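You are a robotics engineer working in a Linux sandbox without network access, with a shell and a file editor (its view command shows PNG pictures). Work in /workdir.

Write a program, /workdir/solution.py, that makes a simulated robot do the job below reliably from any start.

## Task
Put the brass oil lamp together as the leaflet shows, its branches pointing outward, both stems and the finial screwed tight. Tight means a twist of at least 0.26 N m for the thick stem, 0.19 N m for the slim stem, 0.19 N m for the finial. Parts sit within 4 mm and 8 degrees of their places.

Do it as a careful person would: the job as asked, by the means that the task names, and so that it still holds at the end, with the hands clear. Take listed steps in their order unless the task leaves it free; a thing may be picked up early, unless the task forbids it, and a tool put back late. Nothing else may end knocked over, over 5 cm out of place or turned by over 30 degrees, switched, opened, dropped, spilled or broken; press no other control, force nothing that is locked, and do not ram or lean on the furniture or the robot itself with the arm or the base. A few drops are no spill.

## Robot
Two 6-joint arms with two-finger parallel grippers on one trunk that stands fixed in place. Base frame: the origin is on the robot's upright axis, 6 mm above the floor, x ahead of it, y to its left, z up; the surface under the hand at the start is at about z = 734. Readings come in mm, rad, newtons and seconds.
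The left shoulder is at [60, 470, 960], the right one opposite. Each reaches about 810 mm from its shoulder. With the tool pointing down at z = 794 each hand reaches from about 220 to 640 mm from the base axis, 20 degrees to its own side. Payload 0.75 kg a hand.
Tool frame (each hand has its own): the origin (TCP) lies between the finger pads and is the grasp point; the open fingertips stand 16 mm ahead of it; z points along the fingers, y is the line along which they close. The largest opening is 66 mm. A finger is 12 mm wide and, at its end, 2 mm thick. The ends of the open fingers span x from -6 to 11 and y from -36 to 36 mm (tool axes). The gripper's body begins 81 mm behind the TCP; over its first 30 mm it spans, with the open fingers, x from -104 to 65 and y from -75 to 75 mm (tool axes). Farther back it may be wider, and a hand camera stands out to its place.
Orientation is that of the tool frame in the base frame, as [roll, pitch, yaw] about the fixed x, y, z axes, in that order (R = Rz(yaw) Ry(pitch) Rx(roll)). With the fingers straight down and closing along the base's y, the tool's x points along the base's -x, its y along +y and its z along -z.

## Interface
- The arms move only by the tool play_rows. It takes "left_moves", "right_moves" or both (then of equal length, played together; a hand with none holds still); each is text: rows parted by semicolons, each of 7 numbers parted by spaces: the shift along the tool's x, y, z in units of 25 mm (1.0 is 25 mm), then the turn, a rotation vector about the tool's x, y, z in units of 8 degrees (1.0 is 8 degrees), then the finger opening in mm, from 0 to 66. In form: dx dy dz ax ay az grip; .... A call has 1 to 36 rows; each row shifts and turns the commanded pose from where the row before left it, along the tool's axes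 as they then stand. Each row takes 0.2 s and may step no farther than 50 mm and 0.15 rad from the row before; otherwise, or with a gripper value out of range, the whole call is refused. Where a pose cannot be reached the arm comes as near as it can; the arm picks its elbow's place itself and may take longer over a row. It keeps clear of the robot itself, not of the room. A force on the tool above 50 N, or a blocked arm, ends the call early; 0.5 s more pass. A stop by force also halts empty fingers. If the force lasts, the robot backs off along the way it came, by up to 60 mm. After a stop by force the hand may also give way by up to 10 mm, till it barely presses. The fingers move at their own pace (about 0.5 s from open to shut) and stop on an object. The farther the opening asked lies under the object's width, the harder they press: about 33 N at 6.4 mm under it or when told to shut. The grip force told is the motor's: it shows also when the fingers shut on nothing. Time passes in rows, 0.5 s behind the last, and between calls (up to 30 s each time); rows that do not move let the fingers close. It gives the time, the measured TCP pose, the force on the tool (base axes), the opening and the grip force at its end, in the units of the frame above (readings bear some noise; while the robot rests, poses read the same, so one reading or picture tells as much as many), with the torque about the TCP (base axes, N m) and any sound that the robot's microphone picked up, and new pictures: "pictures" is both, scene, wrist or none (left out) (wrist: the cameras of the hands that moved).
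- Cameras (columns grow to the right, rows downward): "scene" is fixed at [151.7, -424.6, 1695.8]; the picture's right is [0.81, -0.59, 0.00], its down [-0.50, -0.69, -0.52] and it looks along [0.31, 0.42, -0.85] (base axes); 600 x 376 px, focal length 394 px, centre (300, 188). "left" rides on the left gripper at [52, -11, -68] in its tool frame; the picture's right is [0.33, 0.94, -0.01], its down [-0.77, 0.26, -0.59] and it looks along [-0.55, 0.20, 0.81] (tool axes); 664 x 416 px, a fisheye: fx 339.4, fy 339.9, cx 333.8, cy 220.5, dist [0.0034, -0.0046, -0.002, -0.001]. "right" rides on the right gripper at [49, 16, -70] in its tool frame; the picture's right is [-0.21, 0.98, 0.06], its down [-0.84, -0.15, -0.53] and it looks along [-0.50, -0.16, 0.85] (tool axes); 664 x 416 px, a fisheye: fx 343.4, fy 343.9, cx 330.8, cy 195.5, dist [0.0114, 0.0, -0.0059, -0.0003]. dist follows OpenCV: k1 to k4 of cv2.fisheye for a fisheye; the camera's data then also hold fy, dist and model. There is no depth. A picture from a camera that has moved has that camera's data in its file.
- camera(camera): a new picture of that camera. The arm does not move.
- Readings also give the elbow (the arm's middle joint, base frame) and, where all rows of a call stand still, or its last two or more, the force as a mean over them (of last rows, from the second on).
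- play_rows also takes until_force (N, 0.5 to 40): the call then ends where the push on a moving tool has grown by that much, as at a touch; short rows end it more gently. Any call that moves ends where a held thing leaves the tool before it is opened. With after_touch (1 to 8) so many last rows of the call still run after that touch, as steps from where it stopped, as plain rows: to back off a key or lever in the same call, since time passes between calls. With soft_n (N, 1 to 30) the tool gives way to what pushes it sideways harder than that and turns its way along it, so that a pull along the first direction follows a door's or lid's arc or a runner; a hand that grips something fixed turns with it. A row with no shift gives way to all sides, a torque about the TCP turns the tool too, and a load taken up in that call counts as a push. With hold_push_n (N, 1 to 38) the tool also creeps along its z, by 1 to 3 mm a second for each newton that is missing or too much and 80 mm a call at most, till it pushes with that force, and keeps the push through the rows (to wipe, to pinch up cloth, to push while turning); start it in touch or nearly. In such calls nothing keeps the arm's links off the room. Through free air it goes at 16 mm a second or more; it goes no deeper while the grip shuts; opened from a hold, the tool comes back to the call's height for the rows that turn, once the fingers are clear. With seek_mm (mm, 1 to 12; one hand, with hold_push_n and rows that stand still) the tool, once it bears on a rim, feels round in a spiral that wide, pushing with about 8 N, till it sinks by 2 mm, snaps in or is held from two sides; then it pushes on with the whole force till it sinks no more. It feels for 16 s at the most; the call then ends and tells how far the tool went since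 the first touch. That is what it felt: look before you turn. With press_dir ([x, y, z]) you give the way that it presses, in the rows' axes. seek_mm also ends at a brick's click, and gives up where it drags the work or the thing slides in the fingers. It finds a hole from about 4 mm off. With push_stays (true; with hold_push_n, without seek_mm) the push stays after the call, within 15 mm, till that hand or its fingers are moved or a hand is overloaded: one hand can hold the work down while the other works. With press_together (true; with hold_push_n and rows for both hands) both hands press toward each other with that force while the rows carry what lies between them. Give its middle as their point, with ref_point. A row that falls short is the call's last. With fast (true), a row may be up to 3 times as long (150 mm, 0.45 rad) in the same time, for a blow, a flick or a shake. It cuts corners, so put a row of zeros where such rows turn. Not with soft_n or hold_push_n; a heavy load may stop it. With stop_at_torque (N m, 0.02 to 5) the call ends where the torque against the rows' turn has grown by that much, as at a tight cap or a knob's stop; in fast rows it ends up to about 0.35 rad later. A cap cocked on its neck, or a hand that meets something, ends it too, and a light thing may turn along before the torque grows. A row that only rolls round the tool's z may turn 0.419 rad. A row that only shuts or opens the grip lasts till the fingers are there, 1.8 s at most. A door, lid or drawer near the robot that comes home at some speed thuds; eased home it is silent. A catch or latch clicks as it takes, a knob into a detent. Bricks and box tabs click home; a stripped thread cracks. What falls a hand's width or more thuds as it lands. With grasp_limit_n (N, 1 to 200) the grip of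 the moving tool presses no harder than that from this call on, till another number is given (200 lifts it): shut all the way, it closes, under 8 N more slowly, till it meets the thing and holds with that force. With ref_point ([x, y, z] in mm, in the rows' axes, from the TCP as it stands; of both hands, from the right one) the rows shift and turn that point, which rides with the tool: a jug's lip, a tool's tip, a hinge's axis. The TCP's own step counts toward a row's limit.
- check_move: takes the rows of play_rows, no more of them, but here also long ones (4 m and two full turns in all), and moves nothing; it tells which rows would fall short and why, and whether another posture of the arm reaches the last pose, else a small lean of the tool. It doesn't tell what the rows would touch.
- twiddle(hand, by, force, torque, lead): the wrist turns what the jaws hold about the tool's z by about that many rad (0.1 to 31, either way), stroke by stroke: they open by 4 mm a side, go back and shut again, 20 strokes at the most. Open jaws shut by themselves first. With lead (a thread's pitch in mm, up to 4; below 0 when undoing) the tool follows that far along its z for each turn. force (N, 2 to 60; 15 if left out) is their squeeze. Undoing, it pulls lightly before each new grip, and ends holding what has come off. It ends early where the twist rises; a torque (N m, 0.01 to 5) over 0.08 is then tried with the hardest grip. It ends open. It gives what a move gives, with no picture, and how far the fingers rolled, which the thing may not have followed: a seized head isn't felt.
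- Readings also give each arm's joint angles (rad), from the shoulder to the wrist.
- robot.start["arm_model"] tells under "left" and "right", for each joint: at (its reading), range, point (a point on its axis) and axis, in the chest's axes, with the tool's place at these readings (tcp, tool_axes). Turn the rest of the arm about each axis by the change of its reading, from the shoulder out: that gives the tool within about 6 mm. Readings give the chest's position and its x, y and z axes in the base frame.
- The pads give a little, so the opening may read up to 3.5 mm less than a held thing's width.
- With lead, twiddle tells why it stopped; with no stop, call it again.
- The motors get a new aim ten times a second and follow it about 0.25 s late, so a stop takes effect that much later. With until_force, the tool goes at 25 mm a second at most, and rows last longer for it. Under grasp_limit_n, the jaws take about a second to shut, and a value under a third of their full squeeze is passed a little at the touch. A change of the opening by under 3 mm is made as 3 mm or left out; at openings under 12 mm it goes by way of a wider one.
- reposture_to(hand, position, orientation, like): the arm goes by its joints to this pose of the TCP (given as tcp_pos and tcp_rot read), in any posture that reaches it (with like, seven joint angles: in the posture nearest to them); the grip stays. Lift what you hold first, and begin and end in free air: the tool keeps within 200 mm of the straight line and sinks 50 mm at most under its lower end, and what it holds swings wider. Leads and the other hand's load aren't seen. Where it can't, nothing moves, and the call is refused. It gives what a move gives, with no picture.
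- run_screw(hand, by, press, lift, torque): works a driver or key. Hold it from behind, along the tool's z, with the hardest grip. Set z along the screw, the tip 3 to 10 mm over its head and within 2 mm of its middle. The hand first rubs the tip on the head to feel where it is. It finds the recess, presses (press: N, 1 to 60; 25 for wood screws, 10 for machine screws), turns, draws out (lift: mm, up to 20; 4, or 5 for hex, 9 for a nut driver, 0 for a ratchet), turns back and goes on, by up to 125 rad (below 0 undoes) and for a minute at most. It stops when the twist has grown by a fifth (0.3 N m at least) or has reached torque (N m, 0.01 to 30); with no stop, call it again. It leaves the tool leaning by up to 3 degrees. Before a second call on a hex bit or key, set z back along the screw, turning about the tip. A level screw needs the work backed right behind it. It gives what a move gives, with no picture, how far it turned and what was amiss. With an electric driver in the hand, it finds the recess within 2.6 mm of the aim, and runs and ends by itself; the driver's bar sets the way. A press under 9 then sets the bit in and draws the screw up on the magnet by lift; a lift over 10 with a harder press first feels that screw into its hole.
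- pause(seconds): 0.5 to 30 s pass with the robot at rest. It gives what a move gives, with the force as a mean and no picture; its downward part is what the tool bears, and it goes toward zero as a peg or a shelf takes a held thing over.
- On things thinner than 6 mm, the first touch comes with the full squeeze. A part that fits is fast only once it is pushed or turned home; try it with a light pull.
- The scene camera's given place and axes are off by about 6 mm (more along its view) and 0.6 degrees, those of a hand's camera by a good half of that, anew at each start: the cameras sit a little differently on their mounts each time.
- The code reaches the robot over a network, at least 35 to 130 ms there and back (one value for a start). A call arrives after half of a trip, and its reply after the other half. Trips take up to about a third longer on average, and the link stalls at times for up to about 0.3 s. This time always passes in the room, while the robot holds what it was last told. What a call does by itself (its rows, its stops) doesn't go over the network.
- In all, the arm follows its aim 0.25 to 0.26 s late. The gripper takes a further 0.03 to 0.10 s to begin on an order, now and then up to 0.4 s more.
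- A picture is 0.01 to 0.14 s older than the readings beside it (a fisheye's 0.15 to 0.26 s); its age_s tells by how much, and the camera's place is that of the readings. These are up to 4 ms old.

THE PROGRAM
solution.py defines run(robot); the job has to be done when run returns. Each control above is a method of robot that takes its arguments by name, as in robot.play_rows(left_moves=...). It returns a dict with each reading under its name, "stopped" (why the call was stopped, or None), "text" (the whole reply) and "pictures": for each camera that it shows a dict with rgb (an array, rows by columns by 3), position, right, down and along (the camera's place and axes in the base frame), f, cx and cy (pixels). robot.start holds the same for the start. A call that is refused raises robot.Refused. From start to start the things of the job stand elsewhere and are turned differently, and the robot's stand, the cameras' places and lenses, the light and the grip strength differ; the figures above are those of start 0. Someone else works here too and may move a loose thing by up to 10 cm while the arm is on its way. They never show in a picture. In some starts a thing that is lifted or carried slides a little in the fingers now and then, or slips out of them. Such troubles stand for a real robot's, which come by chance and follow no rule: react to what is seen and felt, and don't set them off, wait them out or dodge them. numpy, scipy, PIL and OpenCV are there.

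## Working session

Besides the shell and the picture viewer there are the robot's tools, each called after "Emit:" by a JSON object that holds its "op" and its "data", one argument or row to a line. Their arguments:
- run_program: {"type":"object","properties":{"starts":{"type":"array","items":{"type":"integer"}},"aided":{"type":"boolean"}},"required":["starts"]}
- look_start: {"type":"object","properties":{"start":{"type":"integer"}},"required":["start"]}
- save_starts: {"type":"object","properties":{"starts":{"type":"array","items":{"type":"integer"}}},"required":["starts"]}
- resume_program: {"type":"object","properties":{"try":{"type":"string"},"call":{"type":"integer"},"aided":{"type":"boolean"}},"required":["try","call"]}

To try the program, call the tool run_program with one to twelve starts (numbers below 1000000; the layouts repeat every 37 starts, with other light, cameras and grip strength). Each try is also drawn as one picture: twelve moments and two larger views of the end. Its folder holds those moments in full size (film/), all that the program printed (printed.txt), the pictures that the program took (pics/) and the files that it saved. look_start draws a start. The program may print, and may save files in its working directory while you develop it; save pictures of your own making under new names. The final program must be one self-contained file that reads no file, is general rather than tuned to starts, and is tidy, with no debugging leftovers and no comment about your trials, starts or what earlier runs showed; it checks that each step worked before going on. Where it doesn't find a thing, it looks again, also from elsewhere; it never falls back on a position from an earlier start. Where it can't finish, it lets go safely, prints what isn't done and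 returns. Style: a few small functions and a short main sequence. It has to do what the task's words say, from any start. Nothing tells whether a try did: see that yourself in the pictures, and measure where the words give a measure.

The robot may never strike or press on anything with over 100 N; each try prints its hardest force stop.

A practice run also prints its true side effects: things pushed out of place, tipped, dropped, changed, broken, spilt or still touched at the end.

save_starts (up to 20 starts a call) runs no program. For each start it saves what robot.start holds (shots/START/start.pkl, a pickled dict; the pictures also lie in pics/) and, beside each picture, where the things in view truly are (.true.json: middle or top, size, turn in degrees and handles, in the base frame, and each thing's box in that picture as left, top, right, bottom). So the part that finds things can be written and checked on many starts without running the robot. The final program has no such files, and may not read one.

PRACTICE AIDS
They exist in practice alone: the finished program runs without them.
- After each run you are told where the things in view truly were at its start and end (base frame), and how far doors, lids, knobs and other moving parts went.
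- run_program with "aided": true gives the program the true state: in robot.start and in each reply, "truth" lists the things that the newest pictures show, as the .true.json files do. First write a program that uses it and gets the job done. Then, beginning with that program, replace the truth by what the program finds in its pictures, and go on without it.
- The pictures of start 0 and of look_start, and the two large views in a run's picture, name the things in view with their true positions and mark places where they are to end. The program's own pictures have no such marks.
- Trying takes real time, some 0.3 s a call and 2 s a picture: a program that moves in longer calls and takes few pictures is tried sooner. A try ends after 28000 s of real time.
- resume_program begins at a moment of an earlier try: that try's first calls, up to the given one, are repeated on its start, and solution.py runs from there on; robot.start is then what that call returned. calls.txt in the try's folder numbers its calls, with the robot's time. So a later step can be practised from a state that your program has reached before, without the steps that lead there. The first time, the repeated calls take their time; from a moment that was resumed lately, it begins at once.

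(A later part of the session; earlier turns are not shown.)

```bash
cd /workdir && cat src/d_view.py src/e_calibrate.py src/f_find.py
```

```text
# ---------------------------------------------------------------- pictures

ROUGH_HEIGHT = 740
GAMMA = 2.2


def camera_pose(picture):
    return frame(picture['position'], picture['along'], picture['down'])


class Lens:
    """A hand camera's fisheye, and the colours that it gives to the table and the boards."""

    def __init__(self, picture):
        self.focal = np.array([picture['f'], picture['fy']])
        self.centre = np.array([picture['cx'], picture['cy']]) - 0.5
        self.distortion = np.r_[picture['dist'][::-1], 1]
        self.size = np.array(picture['rgb'].shape[1::-1])
        self.table_red = self.wood_red = self.dull = self.white = None

    def project(self, points):
        off = np.hypot(points[..., 0], points[..., 1]) + 1e-9
        angle = np.minimum(np.arctan2(off, points[..., 2]), 1.5)
        bent = angle * np.polyval(self.distortion, angle ** 2)
        return points[..., :2] * (bent / off)[..., None] * self.focal + self.centre

    def rays(self, pixels):
        flat = (pixels - self.centre) / self.focal
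        angle = bent = norm(flat)[..., None]
        for _ in range(4):
            angle = bent / np.polyval(self.distortion, angle ** 2)
        return np.concatenate([unit(flat) * np.sin(angle), np.cos(angle)], -1)

    def opening(self, mount, width):
        """The mask of what the camera sees past its own fingers."""
        mask = np.zeros(self.size[::-1], np.uint8)
        cv2.circle(mask, tuple(self.centre.astype(int).tolist()), int(self.focal[0] * 1.0), 1, -1)
        for ends in finger_pieces(width):
            rings = self.project(apply(inv(mount), np.linspace(*ends, 7))).astype(np.int32)
            for k in range(6):
                cv2.fillConvexPoly(mask, cv2.convexHull(rings[k:k + 2].reshape(-1, 2)), 0)
        return cv2.erode(mask, np.ones((11, 11), np.uint8), borderValue=0)

    def learn_colours(self, views):
        seen = []
        for view in views:
            pixels = view.project(grid(np.arange(340, 680, 6), np.arange(-540, 540, 6), [ROUGH_HEIGHT]))
            seen.append(at(view.hues(), pixels)[at(view.open, pixels) > 0])
        seen = np.vstack(seen)
        seen = seen[seen[:, 1] < 0.5]
        wooden = seen[:, 0] > np.percentile(seen[:, 0], [10, 90]).mean()
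        table, wood = np.median(seen[~wooden], 0), np.median(seen[wooden], 0)
        self.table_red, self.wood_red = np.interp([0.28, 0.55], [0, 1], [table[0], wood[0]])
        self.dull = max(table[1], wood[1])
        self.white = np.percentile([view.rgb[..., 1].max() for view in views], 60)


def at(image, pixels):
    return sample(image, pixels[..., 0], pixels[..., 1])


class View:
    """A hand camera's picture with the arm's state when it was taken."""

    def __init__(self, arm, picture):
        self.arm, self.lens, self.q, self.width = arm, arm.lens, arm.q, arm.width
        self.told_mount = inv(arm.told) @ camera_pose(picture)
        self.rgb = (cv2.GaussianBlur(picture['rgb'] ** np.float32(GAMMA), (0, 0), 0.7) ** (1 / GAMMA)).round().astype(np.uint8)
        self.place()

    def place(self):
        mount = self.told_mount @ from_twist(self.arm.errors[6:12])
        self.tool = self.arm.forward(self.q)
        self.pose = self.tool @ mount
        self.eye = self.pose[:3, 3]
        self.open = self.lens.opening(mount, self.width)

    def project(self, points):
        return self.lens.project(apply(inv(self.pose), points))

    def share(self, part):
        """How much of a part is in sight."""
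        return at(self.open, self.project(apply(part.pose, part.shape.skin[:40]))).mean()

    def cover(self, mask, corners):
        if (apply(inv(self.pose), corners)[:, 2] > 10).all():
            cv2.fillConvexPoly(mask, cv2.convexHull(self.project(corners).round().astype(np.int32)), 0)

    def hues(self):
        r, g, b = cv2.split(self.rgb.astype(np.float32))
        return np.dstack([(r - g) / (r + g + 8), (g - b) / (g + 4)])

    def classify(self, unscreened=1):
        """Marks pixels as brass (1), something else (-1) or hidden (0), and traces the brass and the table."""
        r, g, b = cv2.split(self.rgb.astype(np.float32))
        red, yellow = cv2.split(self.hues())
        limit = np.minimum(8 + (self.lens.dull + 0.1) * g, np.where(red > 0.02, 48, 255))
        glare = (g > 0.91 * max(self.lens.white, g.max())) & (red > self.lens.table_red / 2)
        brass = cv2.medianBlur(((g - b > limit) | glare).astype(np.uint8), 3)
        plain = (g > 40) | (g > 18) & (yellow < self.lens.dull + 0.12)
        table = cv2.medianBlur(((red < self.lens.table_red) & plain).astype(np.uint8), 5) * (1 - brass)
        self.marks = (self.open * np.where(brass, 1, -1.0 * plain * unscreened)).astype(np.float32)
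        self.table, self.wood = self.open * table, self.open * (red > self.lens.wood_red) * (1 - brass)
        self.brass = brass
        self.brass_rim = self.outline(brass, np.where(glare, 100, g - b - self.lens.dull * g), self.marks < 0)
        self.table_rim = self.outline(table, g ** GAMMA - 0.55 * r ** GAMMA, self.wood)
        return self

    def outline(self, mask, feature, outside):
        """Rays (camera frame) to where a feature drops at a mask's rim, and the outward directions there."""
        rims = [c[:, 0] for c in cv2.findContours(mask, cv2.RETR_LIST, cv2.CHAIN_APPROX_NONE)[0] if len(c) > 24]
        pixels = np.vstack(rims + [np.zeros((0, 2))])
        down, right = np.gradient(cv2.GaussianBlur(mask.astype(np.float32), (0, 0), 2))
        normals = -unit(np.stack([at(right, pixels), at(down, pixels)], 1))
        steps = np.arange(-3, 3.6, 0.5)
        profile = at(feature.astype(np.float32), pixels[:, None] + steps[:, None] * normals[:, None])
        drop = profile[:, :-2] - profile[:, 2:]
        drop = np.maximum(drop - 0.5 * drop.max(1, keepdims=True), 0)
        pixels = pixels + (drop @ steps[1:-1] / (drop.sum(1) + 1e-9))[:, None] * normals
        sure = (at(self.open, pixels - 2 * normals) > 0) & (at(outside.astype(np.uint8), pixels + 3 * normals) > 0)
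        rays = self.lens.rays(pixels[sure])
        return rays, unit(self.lens.rays((pixels + normals)[sure]) - rays)
# ---------------------------------------------------------------- calibration on the boards' edges

BOARD = np.array([149.7, 134.7, 12])
BOARD_CORNERS = BOARD * [(1, 1, 0), (-1, 1, 0), (-1, -1, 0), (1, -1, 0)]
ERROR_SPREAD = np.repeat([0.04, 3, 6, 0.006, 4, 0.003], [6, 2, 1, 3, 3, 3])
VIEW_SPREAD = np.repeat([0.45, 0.0007], 3)
MAP_X, MAP_Y = np.arange(150, 900, 5), np.arange(-850, 850, 5)


def from_above(views, layer, height):
    """For each cell of the map, how many views show it in a layer of theirs."""
    cells = grid(MAP_X, MAP_Y, [height])
    counts = sum(at(getattr(view, layer), view.project(cells)) > 0 for view in views)
    return counts.reshape(len(MAP_X), -1).astype(np.float32)


def spot_board(views):
    """The rough place and yaw of the board on the side of the arm that took the views."""
    wood, table = (from_above(views, layer, ROUGH_HEIGHT + 8) for layer in ('wood', 'table'))
    votes = (wood - table) / (from_above(views, 'open', ROUGH_HEIGHT + 8) + 2)
    cells, found = grid(*[np.arange(-240, 241, 5)] * 2, [0]), []
    for yaw in np.arange(-0.6, 0.61, 0.06):
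        beyond = (np.abs(apply(turn(2, -yaw), cells)) - BOARD)[:, :2].max(1).reshape(97, 97)
        score = cv2.filter2D(votes, -1, (beyond < 0) * 1.5 - (beyond < 40) * 0.5, borderType=cv2.BORDER_CONSTANT)
        i, j = np.unravel_index((score * (MAP_Y * np.sign(views[0].arm.shoulder[1]) > 100)).argmax(), score.shape)
        found.append((score[i, j], MAP_X[i], MAP_Y[j], yaw))
    return max(found)[1:]


def board_poses(bench):
    return np.array([shift([x, y, bench[0]]) @ turn(2, yaw) for x, y, yaw in bench[2:8].reshape(2, 3)])


def board_rims(bench, camera):
    """Directions (camera frame) to both ends of each line on which a board stands out against the table."""
    corners = apply(board_poses(bench), bench[1] * BOARD_CORNERS)
    a, b = corners.reshape(8, 3), np.roll(corners, -1, 1).reshape(8, 3)
    lift = np.outer(np.cross(b - a, camera[:3, 3] - a)[:, 2] > 0, bench[1] * BOARD[2] * Z)
    return unit(apply(inv(camera), a + lift)), unit(apply(inv(camera), b + lift))


def loosen(slopes, misses, weights):
    """One view's normal equations, allowing for its camera (the first six unknowns) being a little off."""
    weighted = slopes.T * weights
    matrix, vector = weighted @ slopes, weighted @ misses
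    gain = matrix[:, :6] @ inv(matrix[:6, :6] + np.diag(VIEW_SPREAD ** -2.0))
    return matrix - gain @ matrix[:6], vector - gain @ vector[:6]


def rim_equations(view, camera, bench, blur):
    rays, inward = view.table_rim
    planes = lambda d: unit(np.cross(*board_rims(bench + d[6:], camera @ from_twist(d[:6]))))
    (a, b), normals = board_rims(bench, camera), planes(np.zeros(15))
    fits = (rays @ np.cross(normals, a).T > 0) & (rays @ np.cross(b, normals).T > 0) & (inward @ normals.T < -0.85)
    misses = np.where(fits, rays @ normals.T + bench[8], 9)
    line = np.abs(misses).argmin(1)
    misses = misses[np.arange(len(line)), line]
    changes = np.array([planes(d) - normals for d in np.eye(14, 15) * 1e-5]) / 1e-5
    weights = np.maximum(1 - (misses / (3 * blur)) ** 2, 0) ** 2
    slopes = np.c_[np.einsum('ni,pni->np', rays, changes[:, line]), np.ones(len(rays))]
    return *loosen(slopes, misses, weights / blur ** 2), weights.sum()


def calibrate(arms, views):
    """Fits both arms' errors together with the bench: table height, scale, each board's x, y and yaw, edge glow."""
    own = [[view for view in views if view.arm is arm] for arm in arms]
    first = np.r_[np.zeros(36), ROUGH_HEIGHT, 1, spot_board(own[0]), spot_board(own[1]), 0]
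    prior = np.r_[ERROR_SPREAD, ERROR_SPREAD, 20, 0.05, [50, 50, 0.2] * 2, 0.002] ** -2.0
    values = first.copy()
    for blur in np.r_[np.geomspace(0.08, 0.003, 14), [0.003] * 2]:
        matrix, vector, matched = np.diag(prior), prior * (values - first), 0
        for k, arm in enumerate(arms):
            cameras = []
            for change in np.vstack([np.eye(18) * 1e-5, np.zeros(18)]):
                arm.set_errors(values[18 * k:18 * k + 18] + change)
                mounts = np.array([view.told_mount for view in own[k]]) @ from_twist(arm.errors[6:12])
                cameras.append(arm.forward(np.array([view.q for view in own[k]])) @ mounts)
            for view, moved in zip(own[k], np.swapaxes(cameras, 0, 1)):
                chain = np.zeros((15, 45))
                chain[:6, 18 * k:18 * k + 18], chain[6:, 36:] = to_twist(inv(moved[-1]) @ moved[:-1]).T / 1e-5, np.eye(9)
                part, pull, count = rim_equations(view, moved[-1], values[36:], blur)
                matrix, vector, matched = matrix + chain.T @ part @ chain, vector + chain.T @ pull, matched + count
        values = values - np.linalg.solve(matrix, vector)
    for arm, errors in zip(arms, values[:36].reshape(2, 18)):
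        arm.set_errors(errors)
    return values[36:], matched / (1 + sum(len(view.table_rim[0]) for view in views))
# ---------------------------------------------------------------- finding parts

VOXEL = 4.0
ANYWHERE = np.repeat([8, 0.2], 3)


def rim_near(part, views, most):
    """Rays of the views' brass outlines that pass near a part: view number, eye, direction, outward direction."""
    found = []
    for k, view in enumerate(views):
        rays, outward = view.brass_rim
        middle, axes = apply(inv(view.pose), part.middle), view.pose[:3, :3].T
        near = np.flatnonzero((norm(np.cross(rays, middle)) < part.shape.radius + 10) & (rays @ middle > 0))
        near = near[::int(len(near) * max(1, norm(middle) / 200) / most) + 1]
        found.append((np.full(len(near), k), np.tile(view.eye, (len(near), 1)), rays[near] @ axes, outward[near] @ axes))
    return [np.concatenate(column) for column in zip(*found)]


def rim_misses(part, rim, blur):
    """For each ray of a rim: view number, outward direction, the part's point by it, their distance and a weight."""
    owner, eyes, rays, outward = rim
    axes = part.pose[:3, :3]
    gaps, where = part.shape.overhang(apply(inv(part.pose), eyes), rays @ axes, outward @ axes, 2 * blur)
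    weights = (np.maximum(1 - (gaps / (3 * blur)) ** 2, 0) / (3 * blur)) ** 2
    return np.c_[owner, outward, apply(part.pose, where), gaps, weights]


def levers(pivot, misses):
    outward = misses[:, 1:4] @ pivot[:3, :3]
    return np.c_[outward, np.cross(apply(inv(pivot), misses[:, 4:7]), outward)]


def settle(bodies, views, blurs=(3, 2.4, 1.8, 1.3, 1, 0.7, 0.5, 0.5), most=150):
    """Moves bodies onto their outlines in the views. A body is (parts, pivot, likely move in the pivot's axes)."""
    rims = {part: rim_near(part, views, most) for parts, *_ in bodies for part in parts}
    first = np.array([pivot for _, pivot, _ in bodies])
    pivots, prior = first, np.concatenate([spread for *_, spread in bodies]) ** -2.0
    for blur in blurs:
        misses = [np.vstack([rim_misses(part, rims[part], blur) for part in parts]) for parts, *_ in bodies]
        slopes, misses = block_diag(*map(levers, pivots, misses)), np.vstack(misses)
        slopes = np.c_[levers(pivots[0], misses), slopes]
        matrix, vector = np.diag(prior), -prior * to_twist(inv(first) @ pivots).ravel()
        for own in (misses[:, 0] == k for k in range(len(views))):
            piece, pull = loosen(slopes[own], *misses[own, 7:].T)
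            matrix, vector = matrix + piece[6:, 6:], vector + pull[6:]
        moves = pivots @ from_twist(np.linalg.solve(matrix, vector).reshape(-1, 6)) @ inv(pivots)
        pivots = moves @ pivots
        for (parts, *_), move in zip(bodies, moves):
            for part in parts:
                part.pose = move @ part.pose


def likeness(part, views, others=()):
    """Near 1 where the views show brass all over a part's silhouette and none just around it, other parts aside."""
    shape, counts = part.shape, []
    points = apply(part.pose, shape.skin[:240] + shape.normals[:240] * np.resize([-1, 3.5], (240, 1)))
    for view in views:
        rays, marks = unit(points - view.eye), at(view.marks, view.project(points))
        for other in set(others) - {part}:
            marks[other.passing(view.eye, rays) < 1.5] = 0
        gaps, nearness = part.passing(view.eye, rays), min(1, 200 / norm(view.eye - part.middle)) ** 2
        counts.append([nearness * np.sum(zone & mark) for zone in (gaps < -0.7, gaps > 1.5) for mark in (marks < -0.5, marks > 0.5)])
    spilt, covered, clear, crowded = np.transpose(counts)
    share = np.average(np.minimum(spilt / (spilt + covered + 1), 0.3), weights=spilt + covered + 1e-6)
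    return clear.sum() / (clear.sum() + crowded.sum() + 1) * covered.sum() / (covered.sum() + 2) - 4 * share


def showing(part, views, most=8):
    """The views that show the most of a part."""
    worth = [view.share(part) ** 2 / norm(view.eye - part.middle) for view in views]
    return [views[k] for k in np.argsort(worth)[::-1][:most]]


def refit(part, views, others=(), **options):
    """Moves a part onto its outline in the views, and tells how well it then agrees with them."""
    views = showing(part, views)
    settle([([part], part.pose @ shift(part.shape.middle), ANYWHERE)], views, **options)
    return likeness(part, views, others)


def carve(views, low, high):
    """The points in a box that the views show as brass: x, y, z and how well the views agree."""
    points = grid(*(np.arange(a, b, VOXEL, np.float32) for a, b in zip(low, high)))
    votes = np.zeros((len(points), 2), np.int8)
    for view in views:
        near = np.flatnonzero((votes[:, 1] < 4) & (norm(points - view.eye) < 480))
        marks = at(view.marks, view.project(points[near]))
        votes[near] += np.stack([marks > 0, marks < -0.9], 1)
    return np.c_[points, 0.7 ** votes[:, 1]][(votes[:, 0] > 1 + 2 * votes[:, 1]) & (votes[:, 1] < 4)]


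@functools.cache
def probes(shape, usual):
    """A shape's attitudes, and for each its lowest point, 40 points in it and 24 around it as seen from above."""
    angles = np.vstack([grid(circle(max(1, round(24 * np.sin(tilt)))), [tilt], circle(24)[:-(-24 // shape.symmetry)])
                        for tilt in np.radians(shape.tilts if usual else range(0, 91 if shape.name == 'hub' else 181, 15))])
    inner, outer = spread_out(shape.body[:400], 40), shape.skin[:100] + 7 * shape.normals[:100]
    turns = turn(2, angles[:, 0]) @ turn(1, angles[:, 1]) @ turn(2, angles[:, 2]) @ shift(-inner[0])
    points = []
    for T in turns:
        ring = outer[np.argsort(-shape.graze(outer, np.tile(T[2, :3], (100, 1)))[0])[:24]]
        points.append(apply(T, np.vstack([inner, ring, shape.skin[(shape.skin @ T[2, :3]).argmin()]])))
    return turns, np.array(points)[:, -1], np.array(points)[:, :-1]


def guesses(world, shape, usual, hull, left, count):
    """The poses in which a shape best fills the carved hull around its unexplained points."""
    low = hull[:, :3].min(0) - 32 * VOXEL
    cells = lambda points: np.round((points[..., :3] - low) / VOXEL).astype(int)
    solid, fresh = np.zeros((2, *cells(hull.max(0) + 32 * VOXEL)), np.float32)
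    solid[tuple(cells(hull).T)], fresh[tuple(cells(left).T)] = hull[:, 3], left[:, 3]
    near = ndimage.maximum_filter(solid, 3).ravel() > 0
    soft = ndimage.gaussian_filter(solid + fresh, 0.5).ravel() / 2
    shadow = np.repeat(np.sqrt(fresh.max(2)), fresh.shape[2])
    turns, lowest, points = probes(shape, usual)
    strides = np.array(solid.strides) // solid.itemsize
    offsets, found = np.round(points / VOXEL).astype(int) @ strides, []
    for anchors in np.array_split(left[:, :3], len(left) * len(turns) // 200000 + 1):
        index = cells(anchors) @ strides
        a, t = np.nonzero(sum(near[index[:, None] + offsets[:, k]].view(np.int8) for k in range(1, 8)) > 4)
        scores = soft[index[a, None] + offsets[t, :40]].mean(1) - shadow[index[a, None] + offsets[t, 40:]].mean(1)
        best = np.argsort(-scores)[:2000]
        afloat = np.abs(world.ground_distance(anchors[a[best]] + lowest[t[best]]))
        found.append((scores[best] - 0.015 * afloat, shift(anchors[a[best]]) @ turns[t[best]]))
    scores, poses = (np.concatenate(column) for column in zip(*found))
    poses = poses[np.argsort(-scores - 0.1 * (poses[:, 2, 2] > 0.99))[:20000]]
    ends = shape.middle + 50 * np.array([Z, -Z, X * (shape.symmetry < ROUND)])
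    for _ in range(count):
        if len(poses):
            yield Part(shape, poses[0])
            poses = poses[norm(apply(poses, ends) - apply(poses[0], ends)).max(1) > 20]


def unexplained(points, part):
    """Leaves out the points in, under and over a part."""
    return points[part.passing(points[:, :3], Z) >= 5]


def recognise(world, views, low, high):
    """Adds the missing parts that lie in a box to the world, and keeps the brass that is left over as hints."""
    hull = carve(views, [*low, world.height + 2], [*high, world.height + 115])
    hull = left = hull[(world.ground_distance(hull[:, :3]) > 0) & (on_map(world.foreign, hull) > 0)]
    for part in world.parts:
        left = unexplained(left, part)
    for usual, enough in (True, 0.65), (False, 0.45):
        for shape in world.missing():
            tried = list(guesses(world, shape, usual, hull, left, 8 if usual else 16)) if len(left) else []
            scores = [refit(part, views, blurs=(4, 3.5, 3, 2.4, 1.8, 1.3, 1), most=50) + world.has_room(part) for part in tried]
            tried = [tried[k] for k in np.argsort(scores)[-2:]]
            scores = [refit(part, views, world.parts) * world.has_room(part) for part in tried]
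            if tried: len(views) < 20 and debug(f'   {shape.name:13s}', np.array(scores), tried[np.argmax(scores)], len(left))  # DEV
            if max(scores, default=0) > enough:
                world.parts.append(tried[np.argmax(scores)])
                left = unexplained(left, world.parts[-1])
    outside = ((world.hints[:, :2] < low) | (world.hints[:, :2] > high)).any(1)
    world.hints = np.vstack([world.hints[outside], left[:, :3]])
```

```bash
cd /workdir && cat src/g_world.py src/h_motion.py src/i_plan.py
```

```text
# ---------------------------------------------------------------- what stands around

# Boxes on the boards: x, y and half the size along x, y, and the height of the top.
BLOCKS = [(x, *rest) for x in (-105, -35, 35, 105) for rest in ((-100, 11, 11, 40), (-46, 8, 5, 25))]
PEGS = [(-105, y, 2.5, 2.5, 21) for y in (-90, 0, 90)]
PLATFORM, MAST = np.array([175, 900, 833]), np.array([230, 260, 2000])
HALF_TABLE = 760


def box_distance(points, half):
    beyond = np.abs(points) - half
    return norm(np.maximum(beyond, 0)) + np.minimum(beyond.max(-1), 0)


def map_distance(region):
    return np.float32(5 * (ndimage.distance_transform_edt(~region) - ndimage.distance_transform_edt(region)))


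def on_map(layer, points):
    return sample(layer, (points[..., 1] - MAP_Y[0]) / 5, (points[..., 0] - MAP_X[0]) / 5)


def darkness(views, spots):
    """How much darker the views show spots than what lies right around them."""
    points = spots[:, None] + 7.5 * np.array([0 * X, X, Y, -X, -Y])
    found = []
    for view in views:
        pixels = view.project(points)
        light = at(view.rgb[..., 0].astype(np.float32), pixels)[at(view.open, pixels).all(1)] + 5
        found.extend(np.log(light[:, 1:].mean(1) / light[:, 0]) if norm(view.eye - spots.mean(0)) < 400 else [])
    return np.median(found)


class World:
    """The arms, the table, the boards with their blocks and pegs, and the parts that no hand holds."""

    def __init__(self, arms, bench, views):
        self.arms, self.height, self.scale, self.boards = arms, *bench[:2], board_poses(bench)
        self.shapes = {name: Shape(name, self.scale) for name in SOLIDS}
        self.parts, self.lamp, self.lost, self.hints = [], [], [], np.zeros((0, 3))
        self.chance, self.doubt, self.site = np.random.default_rng(0), 0, None
        self.place_boxes(views)
        self.map_table(views)

    def place_boxes(self, views):
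        ways = [board @ turn(2, yaw) for board in self.boards for yaw in (0, np.pi)]
        spots = lambda boxes, z: self.scale * np.array([(x, y, z) for x, y, *_ in boxes])
        blocked = np.argmax([darkness(views, apply(T, spots(BLOCKS[::2], 40))) for T in ways])
        pegged = max(ways[:2] if blocked > 1 else ways[2:], key=lambda T: darkness(views, apply(T, spots(PEGS, 15))))
        self.boxes = [(T @ shift(self.scale * np.array([x, y, 0])), self.scale * np.array(half))
                      for T, boxes in ((ways[blocked], BLOCKS), (pegged, PEGS)) for x, y, *half in boxes + [(0, 0, *BOARD)]]

    def map_table(self, views):
        """Maps the distance to where the bare table ends, and to the leaflet and the cloths that lie at its back."""
        cells = grid(MAP_X, MAP_Y, [self.height + 1]).reshape(len(MAP_X), -1, 3)
        green = from_above(views, 'table', self.height) > 0.4 * from_above(views, 'open', self.height)
        wide = map_distance(map_distance(green | (self.ground_distance(cells) < 0)) > 36) < 38
        outskirts = (np.abs(cells[..., 0] - 480) > 315) | (np.abs(cells[..., 1]) > 710)
        beyond = ndimage.binary_propagation(wide & outskirts, mask=wide)
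        self.inland, self.foreign = map_distance(beyond), map_distance(beyond & (cells[..., 0] > 480))

    def missing(self):
        known = [part.name for part in self.parts + [arm.held for arm in self.arms if arm.held]]
        return [shape for shape in self.shapes.values() for _ in range(shape.count - known.count(shape.name))]

    def loose(self, name=None):
        return [part for part in self.parts if part not in self.lamp and name in (None, part.name)]

    def other(self, arm):
        return self.arms[arm is self.arms[0]]

    def nearest(self, point):
        return min(self.arms, key=lambda arm: norm(arm.shoulder - point))

    @property
    def builder(self):
        return self.nearest(self.lamp[0].middle)

    def ground_distance(self, points):
        gaps = points[..., 2] - self.height
        low = gaps < 110
        points, least = points[low], gaps[low]
        for T, half in self.boxes:
            near = np.abs(points[:, 1] - T[1, 3]) < norm(half[:2]) + 70
            least[near] = np.minimum(least[near], box_distance(apply(inv(T), points[near]), half))
        gaps[low] = least
        return gaps

    def distance(self, points, ignore=()):
        """The distance to anything but the arms. The leaflet is tall and leans back, and walls may stand at the table's ends."""
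        height, aside = points[..., 2] - self.height, np.abs(points[..., 1] - self.boards[:, 1, 3].mean())
        foreign = np.maximum(on_map(self.foreign, points) + 0.25 * height, height - np.where(aside < 410, 270, 35))
        robot = np.minimum(box_distance(points, PLATFORM), box_distance(points + 300 * X, MAST))
        gaps = np.minimum.reduce([self.ground_distance(points), foreign, robot, HALF_TABLE - aside])
        for part in set(self.parts) - set(ignore):
            near = norm(points - part.middle) < part.shape.radius + 70
            gaps[near] = np.minimum(gaps[near], part.distance(points[near]))
        return gaps

    def has_room(self, part):
        points = apply(part.pose, part.shape.body[:100])
        gaps = [self.ground_distance(points)] + [other.distance(points) for other in self.parts if other is not part]
        return np.mean(np.min(gaps, 0) < -1) < 0.2

    def screen(self, view):
        """Classifies a view, taking it that a part may lie behind the blocks or the other hand."""
        mask, other = np.ones_like(view.open), self.other(view.arm)
        for piece in *finger_pieces(other.width), *PALM_BOXES:
            view.cover(mask, apply(other.tool, piece.reshape(-1, 3)))
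        mask = cv2.erode(mask, np.ones((7, 7), np.uint8))
        for T, half in self.boxes[:len(BLOCKS)]:
            view.cover(mask, apply(T, grid([-half[0], half[0]], [-half[1], half[1]], [14, half[2]])))
        view.classify(mask)
# ---------------------------------------------------------------- moving clear of things

UPPER_ARM = np.array([(0, 0, 0, 90)] + [(0, 0, z, 46) for z in range(100, 300, 60)])
FOREARM = np.array([(0, 0, 0, 52)] + [(0, 0, z, 30) for z in range(60, 261, 40)])
JOINT_LEVERS = np.array([500, 450, 300, 150, 150, 60])


def arm_balls(arm, q, width):
    """The arm's balls, its fingers' last: (..., ball, 4)."""
    frames = arm.frames(q)
    palm = np.vstack([[*apply(arm.mount, -10 * Z), 17], PALM])
    return np.concatenate([move_balls(frames[1], UPPER_ARM), move_balls(frames[2], FOREARM),
                           move_balls(frames[5], palm), move_balls(frames[5], finger_balls(width))], -2)


def laden_balls(arm, q):
    balls = arm_balls(arm, q, arm.width)
    if arm.held:
        return np.concatenate([balls, move_balls(arm.forward(q) @ arm.held.pose, arm.held.shape.balls)], -2)
    return balls


def gaps_around(world, balls, others):
    """Each of an arm's balls' distance to the world and to other balls; below 0 where the hand meets its own arm."""
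    limbs, palm = np.split(balls, len(UPPER_ARM) + len(FOREARM) + np.array([0, len(PALM) - 1]), -2)[:2]
    limbs, palm = limbs[..., None, :], palm[..., None, :, :]
    folded = (norm((limbs - palm)[..., :3]) < (limbs + palm)[..., 3] + 3).any((-1, -2))
    gaps = np.minimum(world.distance(balls[..., :3]), ball_distance(balls[..., :3], others)) - balls[..., 3]
    return np.where(folded[..., None], -20, gaps)


def clearance(world, arm, q, aloof=0):
    """The room around the arm and its load; to be near the table counts as tight."""
    other, balls = world.other(arm), laden_balls(arm, q)
    gaps = gaps_around(world, balls, laden_balls(other, other.q) + [0, 0, 0, aloof])
    return np.minimum(gaps, (balls[..., 2] - balls[..., 3] - world.height) / 3).min(-1)


def way_is_free(world, arm, corners, room):
    path = np.vstack([np.linspace(a, b, int(np.abs(b - a) @ JOINT_LEVERS / 25) + 2) for a, b in zip(corners, corners[1:])])
    gaps, gone = clearance(world, arm, path), np.r_[0, np.cumsum(np.abs(np.diff(path, axis=0)) @ JOINT_LEVERS)]
    needed = np.minimum(gaps[0] + room * gone / 300, gaps[-1] + room * (gone[-1] - gone) / 300) - 2
    return (gaps > np.minimum(needed, room)).all()


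def length(*corners):
    return norm(np.diff(corners, axis=0) * JOINT_LEVERS).sum()


def ways_out(world, arm, q, toward, room):
    """Some roomy poses to which the arm gets straight from q."""
    chance = np.random.default_rng(0)
    strays = chance.normal([0, -0.4, 0, 0, 0, 0], [0.3, 0.3, 0.4, 0.5, 0.4, 0.5], (200, 6)) * chance.uniform(0.3, 1, (200, 1))
    poses = np.clip(q + chance.random((200, 1)) * chance.random((200, 6)) * (toward - q) + strays, JOINT_LOW, JOINT_HIGH)
    poses = poses[clearance(world, arm, poses) > room]
    return itertools.islice((via for via in poses if way_is_free(world, arm, [q, via], room)), 10)


def detours(world, arm, ends, room):
    yield []
    yield from (np.maximum(ends - [0, lift, 0, 0, 0, 0], JOINT_LOW) for lift in (0.1, 0.2, 0.3, 0.45))
    pairs = itertools.product(ways_out(world, arm, *ends, room), ways_out(world, arm, *ends[::-1], room))
    yield from sorted(pairs, key=lambda pair: length(ends[0], *pair, ends[1]))


def route(world, arm, goal):
    """Joint poses through which the arm gets to a goal without touching anything, or None."""
    for room in 25, 12:
        for detour in detours(world, arm, np.array([arm.goal, goal]), room):
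            if way_is_free(world, arm, [arm.goal, *detour, goal], room):
                return [*detour, goal]


def travel(world, arm, goal):
    corners = None if np.isnan(goal).any() else route(world, arm, goal)
    if corners is None:
        raise Trouble('there is no free way')
    arm.go(*corners)


def park(world, arm):
    if np.abs(arm.q - PARK).max() > 0.15:
        travel(world, arm, PARK)


def stand_off(world, arm, T, way, least=20):
    """The nearest pose on a line from T at which the hand has room."""
    poses = shift(np.arange(0, 160, 10)[:, None] * way) @ T
    q = arm.inverse(poses)
    count = max(1, np.cumprod(in_range(q, 0.015)).sum())
    room = np.minimum(clearance(world, arm, np.nan_to_num(q[:count])), 15) + np.minimum(np.arange(count) * 10, least)
    return poses[room.argmax()]


def retreat(world, arm, way):
    arm.slide(stand_off(world, arm, arm.forward(arm.goal), way), 10)


def snap(world, arm):
    view = arm.picture()
    world.screen(view)
    keep_view(world, view)  # DEV
    return view


def hindrance(world, arm, eyes, points, focus):
    """For each eye, the share of the points that it sees through or against anything but the parts in focus."""
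    rays, other = unit(points - eyes[:, None]), world.other(arm)
    along = np.linspace(points, eyes[:, None], 16)[1:]
    hidden = np.minimum(ball_distance(along, arm_balls(other, other.q, other.width)), world.ground_distance(along)).min(0) < 0
    for part in set(world.parts) - set(focus):
        hidden |= part.passing(eyes[:, None], rays) < 0
    return hidden.mean(1)


def look(world, arm, points, focus=(), taken=(), slopes=(45, 60, 80), distances=(160, 210, 280)):
    """A view of some points from a side that the views taken so far lack."""
    middle = points.mean(0)
    bearing, slope, distance = grid(circle(18), np.radians(slopes), distances).T
    sights = turn(2, bearing) @ turn(1, slope + np.pi / 2)
    eyes = middle - distance[:, None] * sights[:, :3, 2]
    costs = distance / 100 + 4 * hindrance(world, arm, eyes, points, focus)
    costs = costs + sum(4 * (sights[:, :3, 2] @ unit(middle - view.eye)) ** 4 for view in taken)
    rolls = turn(2, circle(16)) @ turn(0, -0.28)
    cameras = (shift(eyes) @ sights)[:, None] @ rolls
    framed = at(arm.lens.opening(arm.mount, OPEN), arm.lens.project(apply(inv(cameras), points))).mean(-1)
    q = arm.inverse(cameras @ inv(arm.mount))
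    costs = (costs[:, None] - 5 * framed + np.abs(q - arm.q) @ JOINT_LEVERS / 700)[in_range(q)]
    q = q[in_range(q)][np.argsort(costs)[:600]]
    for goal in q[clearance(world, arm, q, 20) > 18][:40:4]:
        corners = route(world, arm, goal)
        if corners:
            arm.go(*corners)
            return snap(world, arm)
    raise Trouble('there is no place to look from')


def look_around(world, arm, points, count, focus=(), taken=(), **options):
    views = list(taken)
    for _ in range(count):
        views.append(look(world, arm, points, focus, views, **options))
    return views
# ---------------------------------------------------------------- choosing grasps and places

# Where a round part is gripped, by preference: height, radius, and how far ahead of the TCP that lies.
GRIPS = {'foot': [(50, 3.6, 4)], 'drip dish': [(13, 13, 10)], 'spouted dish': [(13.5, 13, 10)], 'hub': [(15, 28.2, 6)],
         'thick stem': [(30, 17.3, 6), (27, 17.3, 12)], 'slim stem': [(50, 12.4, 6), (50, 12.4, 12), (18, 7.5, 10)],
         'finial': [(10, 12.4, 9.5), (12, 12.4, 12), (5, 12.4, 12)], 'cup': [(25, 21.5, 7), (24, 21.5, 12)]}
# The part that carries each part, the seats on it, and how far the part sinks onto them.
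SEATS = {'drip dish': ('foot', [shift(33.7 * Z)], 27), 'thick stem': ('foot', [shift(50.2 * Z)], 9),
         'hub': ('thick stem', [shift(57 * Z)], 31), 'slim stem': ('thick stem', [shift(78.7 * Z)], 9),
         'branch': ('hub', turn(2, circle(4)) @ shift([21, 0, 24]) @ turn(1, 0.03), 23),
         'cup': ('branch', [shift([PIN_REACH, 0, 9.2])], 10),
         'spouted dish': ('slim stem', [shift(71.5 * Z)], 26), 'finial': ('slim stem', [shift(89.2 * Z)], 9)}
TIGHT = {'thick stem': 0.26, 'slim stem': 0.19, 'finial': 0.19}
ROLL_RANGE = 2.4

# The tool's pose in a part's frame, the part's width there, the opening to come with and how awkward that is.
GRASP = np.dtype([('pose', float, (4, 4)), ('width', float), ('opening', float), ('cost', float)])


class Seat(collections.namedtuple('Seat', 'carrier name number')):
    @property
    def pose(self):
        T = SEATS[self.name][1][self.number]
        return self.carrier.pose @ pose(T[:3, :3], self.carrier.shape.scale * T[:3, 3])

    @property
    def depth(self):
        return self.carrier.shape.scale * SEATS[self.name][2]

    def home(self, part):
        """The pose on the seat that is nearest to a part's own."""
        local = inv(self.pose) @ part.pose
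        return self.pose @ turn(2, np.arctan2(local[1, 0] - local[0, 1], local[0, 0] + local[1, 1]) * (part.shape.symmetry > 1))


def free_seats(world, name):
    carrier, places, _ = SEATS[name]
    seats = [Seat(part, name, number) for part in world.lamp if part.name == carrier for number in range(len(places))]
    return [seat for seat in seats if all(seat != part.seat for part in world.lamp)]


def branch_grips(scale):
    """Grips on a branch's flat faces and on its narrow ones: pose, width, depth and cost."""
    places = [(point, normal, 7.3, 11) for point, normal in zip(BRANCH_LINE[2:9], BRANCH_NORMALS[2:9])]
    for (x, z), (nx, nz), thickness, breadth in places + [((23.5, 15), (0.4, 0.9), 7.3, 11), ((0, -11), (1, 0), 7.3, 8)]:
        point = scale * np.array([x, 0, z])
        for flip in -1, 1:
            for angle in circle(24):
                yield frame(point, -Z, flip * Y) @ turn(1, angle), thickness, 7 if z > 0 else 11.5, z < 0
            for side, lean in grid([-1, 1], np.radians([0, -20, 20, -40, 40])):
                yield frame(point, side * Y, [flip * nx, 0, flip * nz]) @ turn(1, lean), breadth, 11.5, abs(lean)


@functools.cache
def grasps(shape):
    """All grasps of a shape: (spin, grasp)."""
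    if shape.name == 'branch':
        grips = list(branch_grips(shape.scale))
    else:
        grips = [(shift(shape.scale * height * Z) @ turn(1, np.pi + lean), 2 * radius, depth, abs(lean) + 2 * rank)
                 for rank, (height, radius, depth) in enumerate(GRIPS[shape.name]) for lean in circle(36) - np.pi]
    poses, widths, depths, costs = (np.array(column * 2) for column in zip(*grips))
    spare, aside = np.repeat([18, 10], len(grips)), 0 if shape.name in TIGHT else 2
    spins = turn(2, circle(shape.symmetry if shape.symmetry < 5 else ROUND))
    table = np.recarray((len(spins), len(poses)), GRASP)
    table.pose, table.width = spins[:, None] @ poses @ shift(-aside * X - depths[:, None] * Z), shape.scale * widths
    table.opening, table.cost = np.minimum(table.width + spare, OPEN), costs + 6 / spare
    balls = move_balls(table.pose[0], finger_balls(table.width[0]))
    return table[:, (shape.distance(balls[..., :3]) > balls[..., 3] - 2).all(1)]


def hold(arm):
    """The grasp that an arm has on its part, as its only option."""
    return np.rec.array([(inv(arm.held.pose), arm.grasp.width, arm.grasp.opening, 0)], GRASP)


def best_first(options, costs):
    """The grasps that remain possible with further costs."""
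    options = options.copy()
    options.cost += costs
    return options[np.argsort(options.cost)[:np.isfinite(options.cost).sum()]]


def strain(q):
    return np.exp(-np.minimum(q - JOINT_LOW, JOINT_HIGH - q) / 0.12).sum(-1)


def access(world, arm, tools, openings, squeeze_by=0):
    """The cost of reaching each pose along the open fingers and of leaving it upward; infinite where that can't be."""
    ways = [tools @ shift(-back * Z) for back in (2.5, 12, 30, 60)] + [shift(up * Z) @ tools for up in (25, 55)]
    q, other = arm.inverse(np.array(ways)), world.other(arm)
    fine = (in_range(q, squeeze_by / 100 - 0.02) & (np.abs(q - q[0]).max(-1) < 0.9)).all(0)
    costs = np.where(fine, strain(q).max(0), np.inf)
    others = laden_balls(other, other.q) if other.held else arm_balls(other, PARK, OPEN)
    for step in q:
        fine = np.isfinite(costs)
        gaps = gaps_around(world, arm_balls(arm, step[fine], np.broadcast_to(openings, fine.shape)[fine]), others)
        costs[fine] += np.where(gaps.min(-1) > 1.3 - squeeze_by, 0.8 * np.exp(-gaps / 2).sum(-1), np.inf)
    return costs


def pick_options(world, arm, part, squeeze_by):
    """The grasps by which an arm can take a part, each at its best spin."""
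    table = grasps(part.shape)
    costs = access(world, arm, part.pose @ table.pose, table.opening, squeeze_by) + world.doubt * world.chance.random(table.shape)
    return best_first(table[costs.argmin(0), range(table.shape[1])], costs.min(0))


def socket_bearing(world, hubs):
    """The angle from a hub's first socket to where it would point straight away from the arm, whose wrist can't turn so far."""
    away = -apply(inv(hubs), world.builder.shoulder)
    return np.arctan2(away[..., 1], away[..., 0])


def seat_options(world, arm, shape, options, squeeze_by, pivot=0):
    """The free seats, the tool's poses (seat, spin, grasp) that put a held part on them, and their costs."""
    seats = free_seats(world, shape.name)
    spins = turn(2, circle(1 if shape.symmetry == 1 else ROUND))
    tools = np.array([seat.pose for seat in seats])[:, None, None] @ spins[:, None] @ options.pose @ turn(1, pivot)
    costs = access(world, arm, tools, options.opening, squeeze_by)
    if shape.name == 'hub':
        costs += 2 + 2 * np.cos(4 * socket_bearing(world, tools @ inv(options.pose)))
    return seats, tools, costs + 3 * (1 + tools[..., 2, 2]) + norm(options.pose[:, :2, 3]) / 15


def seatable(world, arm, shape, options, squeeze_by=0):
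    """The grasps from which a part can be seated, the rather if it may also pivot between the pads."""
    options = best_first(options, seat_options(world, arm, shape, options, squeeze_by)[2].min((0, 1)))
    risks = [np.isinf(seat_options(world, arm, shape, options, 0, pivot)[2]).all((0, 1)) for pivot in (-0.17, 0.17)]
    return best_first(options, 2 * np.sum(risks, 0))


def hand_gaps(giver, given, taker, options):
    """How near two hands on one part come to each other, on their ways to it and from it too, for each option of the taker."""
    def swept(arm, grasp):
        palm = move_balls(inv(arm.tool), arm_balls(arm, arm.q, 0))[len(UPPER_ARM) + len(FOREARM):-2 * len(FINGER)]
        return np.concatenate([move_balls(grasp.pose @ shift(-back * Z), balls) for back, width in
                               ((0, grasp.width), (0, grasp.opening), (35, grasp.opening)) for balls in (palm, finger_balls(width))], -2)
    balls = swept(taker, options)
    return (ball_distance(balls[..., :3], swept(giver, given)) - 1.3 * balls[..., 3]).min(-1)


def beside(giver, given, taker, options):
    """The taker's options that leave room for the giver's hand."""
    gaps = hand_gaps(giver, given, taker, options)
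    return best_first(options, np.where(gaps > 3, 20 / gaps, np.inf))


def ease(world, arm, tools):
    """The cost of holding a hand out in each pose; infinite where it has too little room or can't draw back."""
    q = arm.inverse(tools[:, None] @ shift([0 * Z, -60 * Z]))
    fine = in_range(q, -np.array([0.05, 0.05, 0.3, 0.1, 0.1, 0.1])).all(1) & (np.ptp(q, axis=1).max(1) < 0.9)
    for chunk in np.array_split(np.flatnonzero(fine), fine.sum() // 1000 + 1):
        balls = arm_balls(arm, q[chunk], OPEN)
        fine[chunk] = (world.distance(balls[..., :3]) - balls[..., 3] > 25).all((1, 2))
    return np.where(fine, strain(q).mean(1), np.inf)


def offers(world, giver):
    """Poses of a tool, low over the table, in which it can hold a part out to the other hand, and their costs."""
    spots = grid(np.arange(330, 640, 75), np.arange(-240, 241, 80), world.height + np.array([110, 170, 260]))
    spots = spots[(world.distance(spots) > 80) & (on_map(world.inland, spots) > 90)]
    bearing, slope, roll = grid(circle(12), np.radians([80, 100, 120, 140, 160]), circle(18)).T
    tools = (shift(spots)[:, None] @ turn(2, bearing) @ turn(1, slope) @ turn(2, roll)).reshape(-1, 4, 4)
    costs = ease(world, giver, tools) + (tools[:, 2, 3] - world.height) / 100
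    return tools[np.isfinite(costs)], costs[np.isfinite(costs)]


def plan_handover(world, giver, shape, options):
    """The grasp from which a part can be passed on toward its seat, the tool's pose for that and the other hand's grasp."""
    if giver is world.builder and shape.name != 'branch':
        return None
    taker, table, (tools, tool_costs) = world.other(giver), grasps(shape), offers(world, giver)
    finals = np.tile(seatable(world, taker, shape, table[0])[:60], (len(table), 1))
    finals.pose = turn(2, circle(len(table)))[:, None] @ finals.pose
    back = seatable(world, giver, shape, table[0])[:giver is world.builder]
    for wanted in finals.ravel(), *(beside(giver, last, taker, table[0])[:120] for last in back):
        pairs = [(given.cost + taken.cost, given, taken) for given in options[:60] for taken in beside(giver, given, taker, wanted)[:60]]
        pairs, found = sorted(pairs, key=lambda pair: pair[0]), []
        for cost, given, taken in pairs[:20] + pairs[20::len(pairs) // 150 + 1]:
            costs = tool_costs + ease(world, taker, tools @ (inv(given.pose) @ taken.pose)) if len(found) < 6 else np.inf
            if np.isfinite(costs).any():
                found.append((cost + costs.min(), (given, tools[costs.argmin()], taken)))
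        if found:
            return cheapest(found)


def attitudes(shape, options):
    """The ways to set a part down from each grasp, lowest point at height 0, and their costs; the last ones let it topple."""
    if shape.name == 'branch':
        turns = [(turn(1, 0.13), 0), (turn(0, np.pi / 2), 0), (turn(0, -np.pi / 2), 0)]
    else:
        tilts = [(np.radians(tilt), 20) for tilt in shape.tilts[1:]] + [(0.2, 2)] * (shape.name == 'finial')
        turns = [(pose(), 0)] + [(turn(1, side * tilt), cost) for tilt, cost in tilts for side in (-1, 1)]
    turns = [(T @ turn(2, np.arctan2(*options.pose[:, :2, 1].T) * (shape.symmetry > 1)), cost) for T, cost in turns]
    for T, cost in turns + [(turn(0, np.pi + lean) @ inv(options.pose), 60) for lean in (-0.7, 0.7, 0)]:
        yield shift(-np.c_[apply(T, shape.middle)[:, :2], apply(T, shape.skin)[..., 2].min(1)]) @ T, cost


def free_spots(world, arm, part):
    """Level spots with room for a part, handy for an arm and for the one nearest to the lamp, with their costs."""
    spots = grid(np.arange(270, 700, 30), np.arange(-660, 661, 30), world.height + world.scale * np.array([0, BOARD[2]]))
    reach = norm((part.shape.skin - part.shape.middle)[:, :2]).max() + 12
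    level = np.abs(world.ground_distance(spots[:, None] + apply(turn(2, circle(16)), reach * X))).max(1) < 0.5
    things = [(other.middle, other.shape.radius + 50 * (other in world.lamp)) for other in world.parts if other is not part]
    things += [(T[:3, 3], norm(half[:2])) for T, half in world.boxes if half[0] < 50]
    room = np.min([norm((spots - middle)[:, :2]) - radius for middle, radius in things], 0) - reach
    fine = level & (room > 0) & (on_map(world.inland, spots) > reach + 50)
    spots = spots[fine]
    own, builder = (norm((spots - either.shoulder)[:, :2]) for either in (arm, world.builder))
    awkward = np.maximum(np.abs(builder - 420) - 110, 0) + np.maximum(own - 620, 0)
    costs = awkward / 20 + 30 / (room[fine] + 10) + norm(spots - part.middle) / 300 + world.doubt * world.chance.random(len(spots))
    return [(spots[k], costs[k]) for k in np.argsort(costs)[:80]]


def best_rest(world, arm, part, options, squeeze_by=0):
    """The least cost of setting a part down, with the grasp and the part's pose for it."""
    best, spots = (np.inf, None, None), free_spots(world, arm, part)
    for attitude, extra in attitudes(part.shape, options):
        for spot, spot_cost in spots:
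            if options.cost.min() + extra + spot_cost + 2 < best[0]:
                rests = (shift(spot) @ turn(2, circle(16)))[:, None] @ attitude
                facing = rests[..., :2, 2] @ unit((spot - arm.shoulder)[:2]) * (extra > 10)
                total = access(world, arm, rests @ options.pose, options.opening, squeeze_by)
                total += options.cost + extra + spot_cost + 3 * facing + world.doubt * world.chance.random(total.shape)
                yaw, k = np.unravel_index(total.argmin(), total.shape)
                best = min(best, (total.min(), options[k], rests[yaw, k]), key=lambda found: found[0])
    return best


def plan_pick(world, part, options, wanted):
    """The arm and grasp that take a part straight to its seat, else to the other hand, else to a better place; or None."""
    direct = [(found[0].cost, (arm, found[0])) for arm in options
              if wanted and len(found := seatable(world, arm, part.shape, options[arm]))]
    if direct:
        return cheapest(direct)
    for arm in sorted(options, key=lambda arm: options[arm][0].cost):
        if plan := wanted and plan_handover(world, arm, part.shape, options[arm]):
            return arm, plan[0]
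    rests = {arm: best_rest(world, arm, part, options[arm][:12]) for arm in options}
    return cheapest([(np.inf, None)] + [(cost, (arm, grasp)) for arm, (cost, grasp, _) in rests.items()])


def lamp_spot(world, foot):
    """Where the foot should stand: one arm can screw there, the other is near, and it can slide there."""
    spots = grid(np.arange(290, 600, 8), np.arange(-260, 261, 8), [world.height + 6])
    ring = apply(turn(2, circle(24)), (foot.shape.radius + 12) * X)
    way = np.linspace([*foot.middle[:2], world.height + 6], spots, 7)[1:, :, None] + ring
    near, far = np.sort([norm((spots - arm.shoulder)[:, :2]) for arm in world.arms], 0)
    crowding = sum(np.maximum(170 - norm(spots - part.middle), 0) for part in world.loose() if part is not foot)
    across = sum(spots[:, 1] * part.middle[1] < 0 for part in world.loose() if part.name in TIGHT)
    costs = (np.maximum(near - 505, 0) / 2 + far / 30 + crowding / 40 + 2.5 * across + norm(spots - foot.middle) / 200
             + (6 - world.distance(way, [foot])).max(2).sum(0) / 3 + np.maximum(foot.shape.radius + 15 - on_map(world.inland, spots), 0))
    return spots[costs.argmin()]
```

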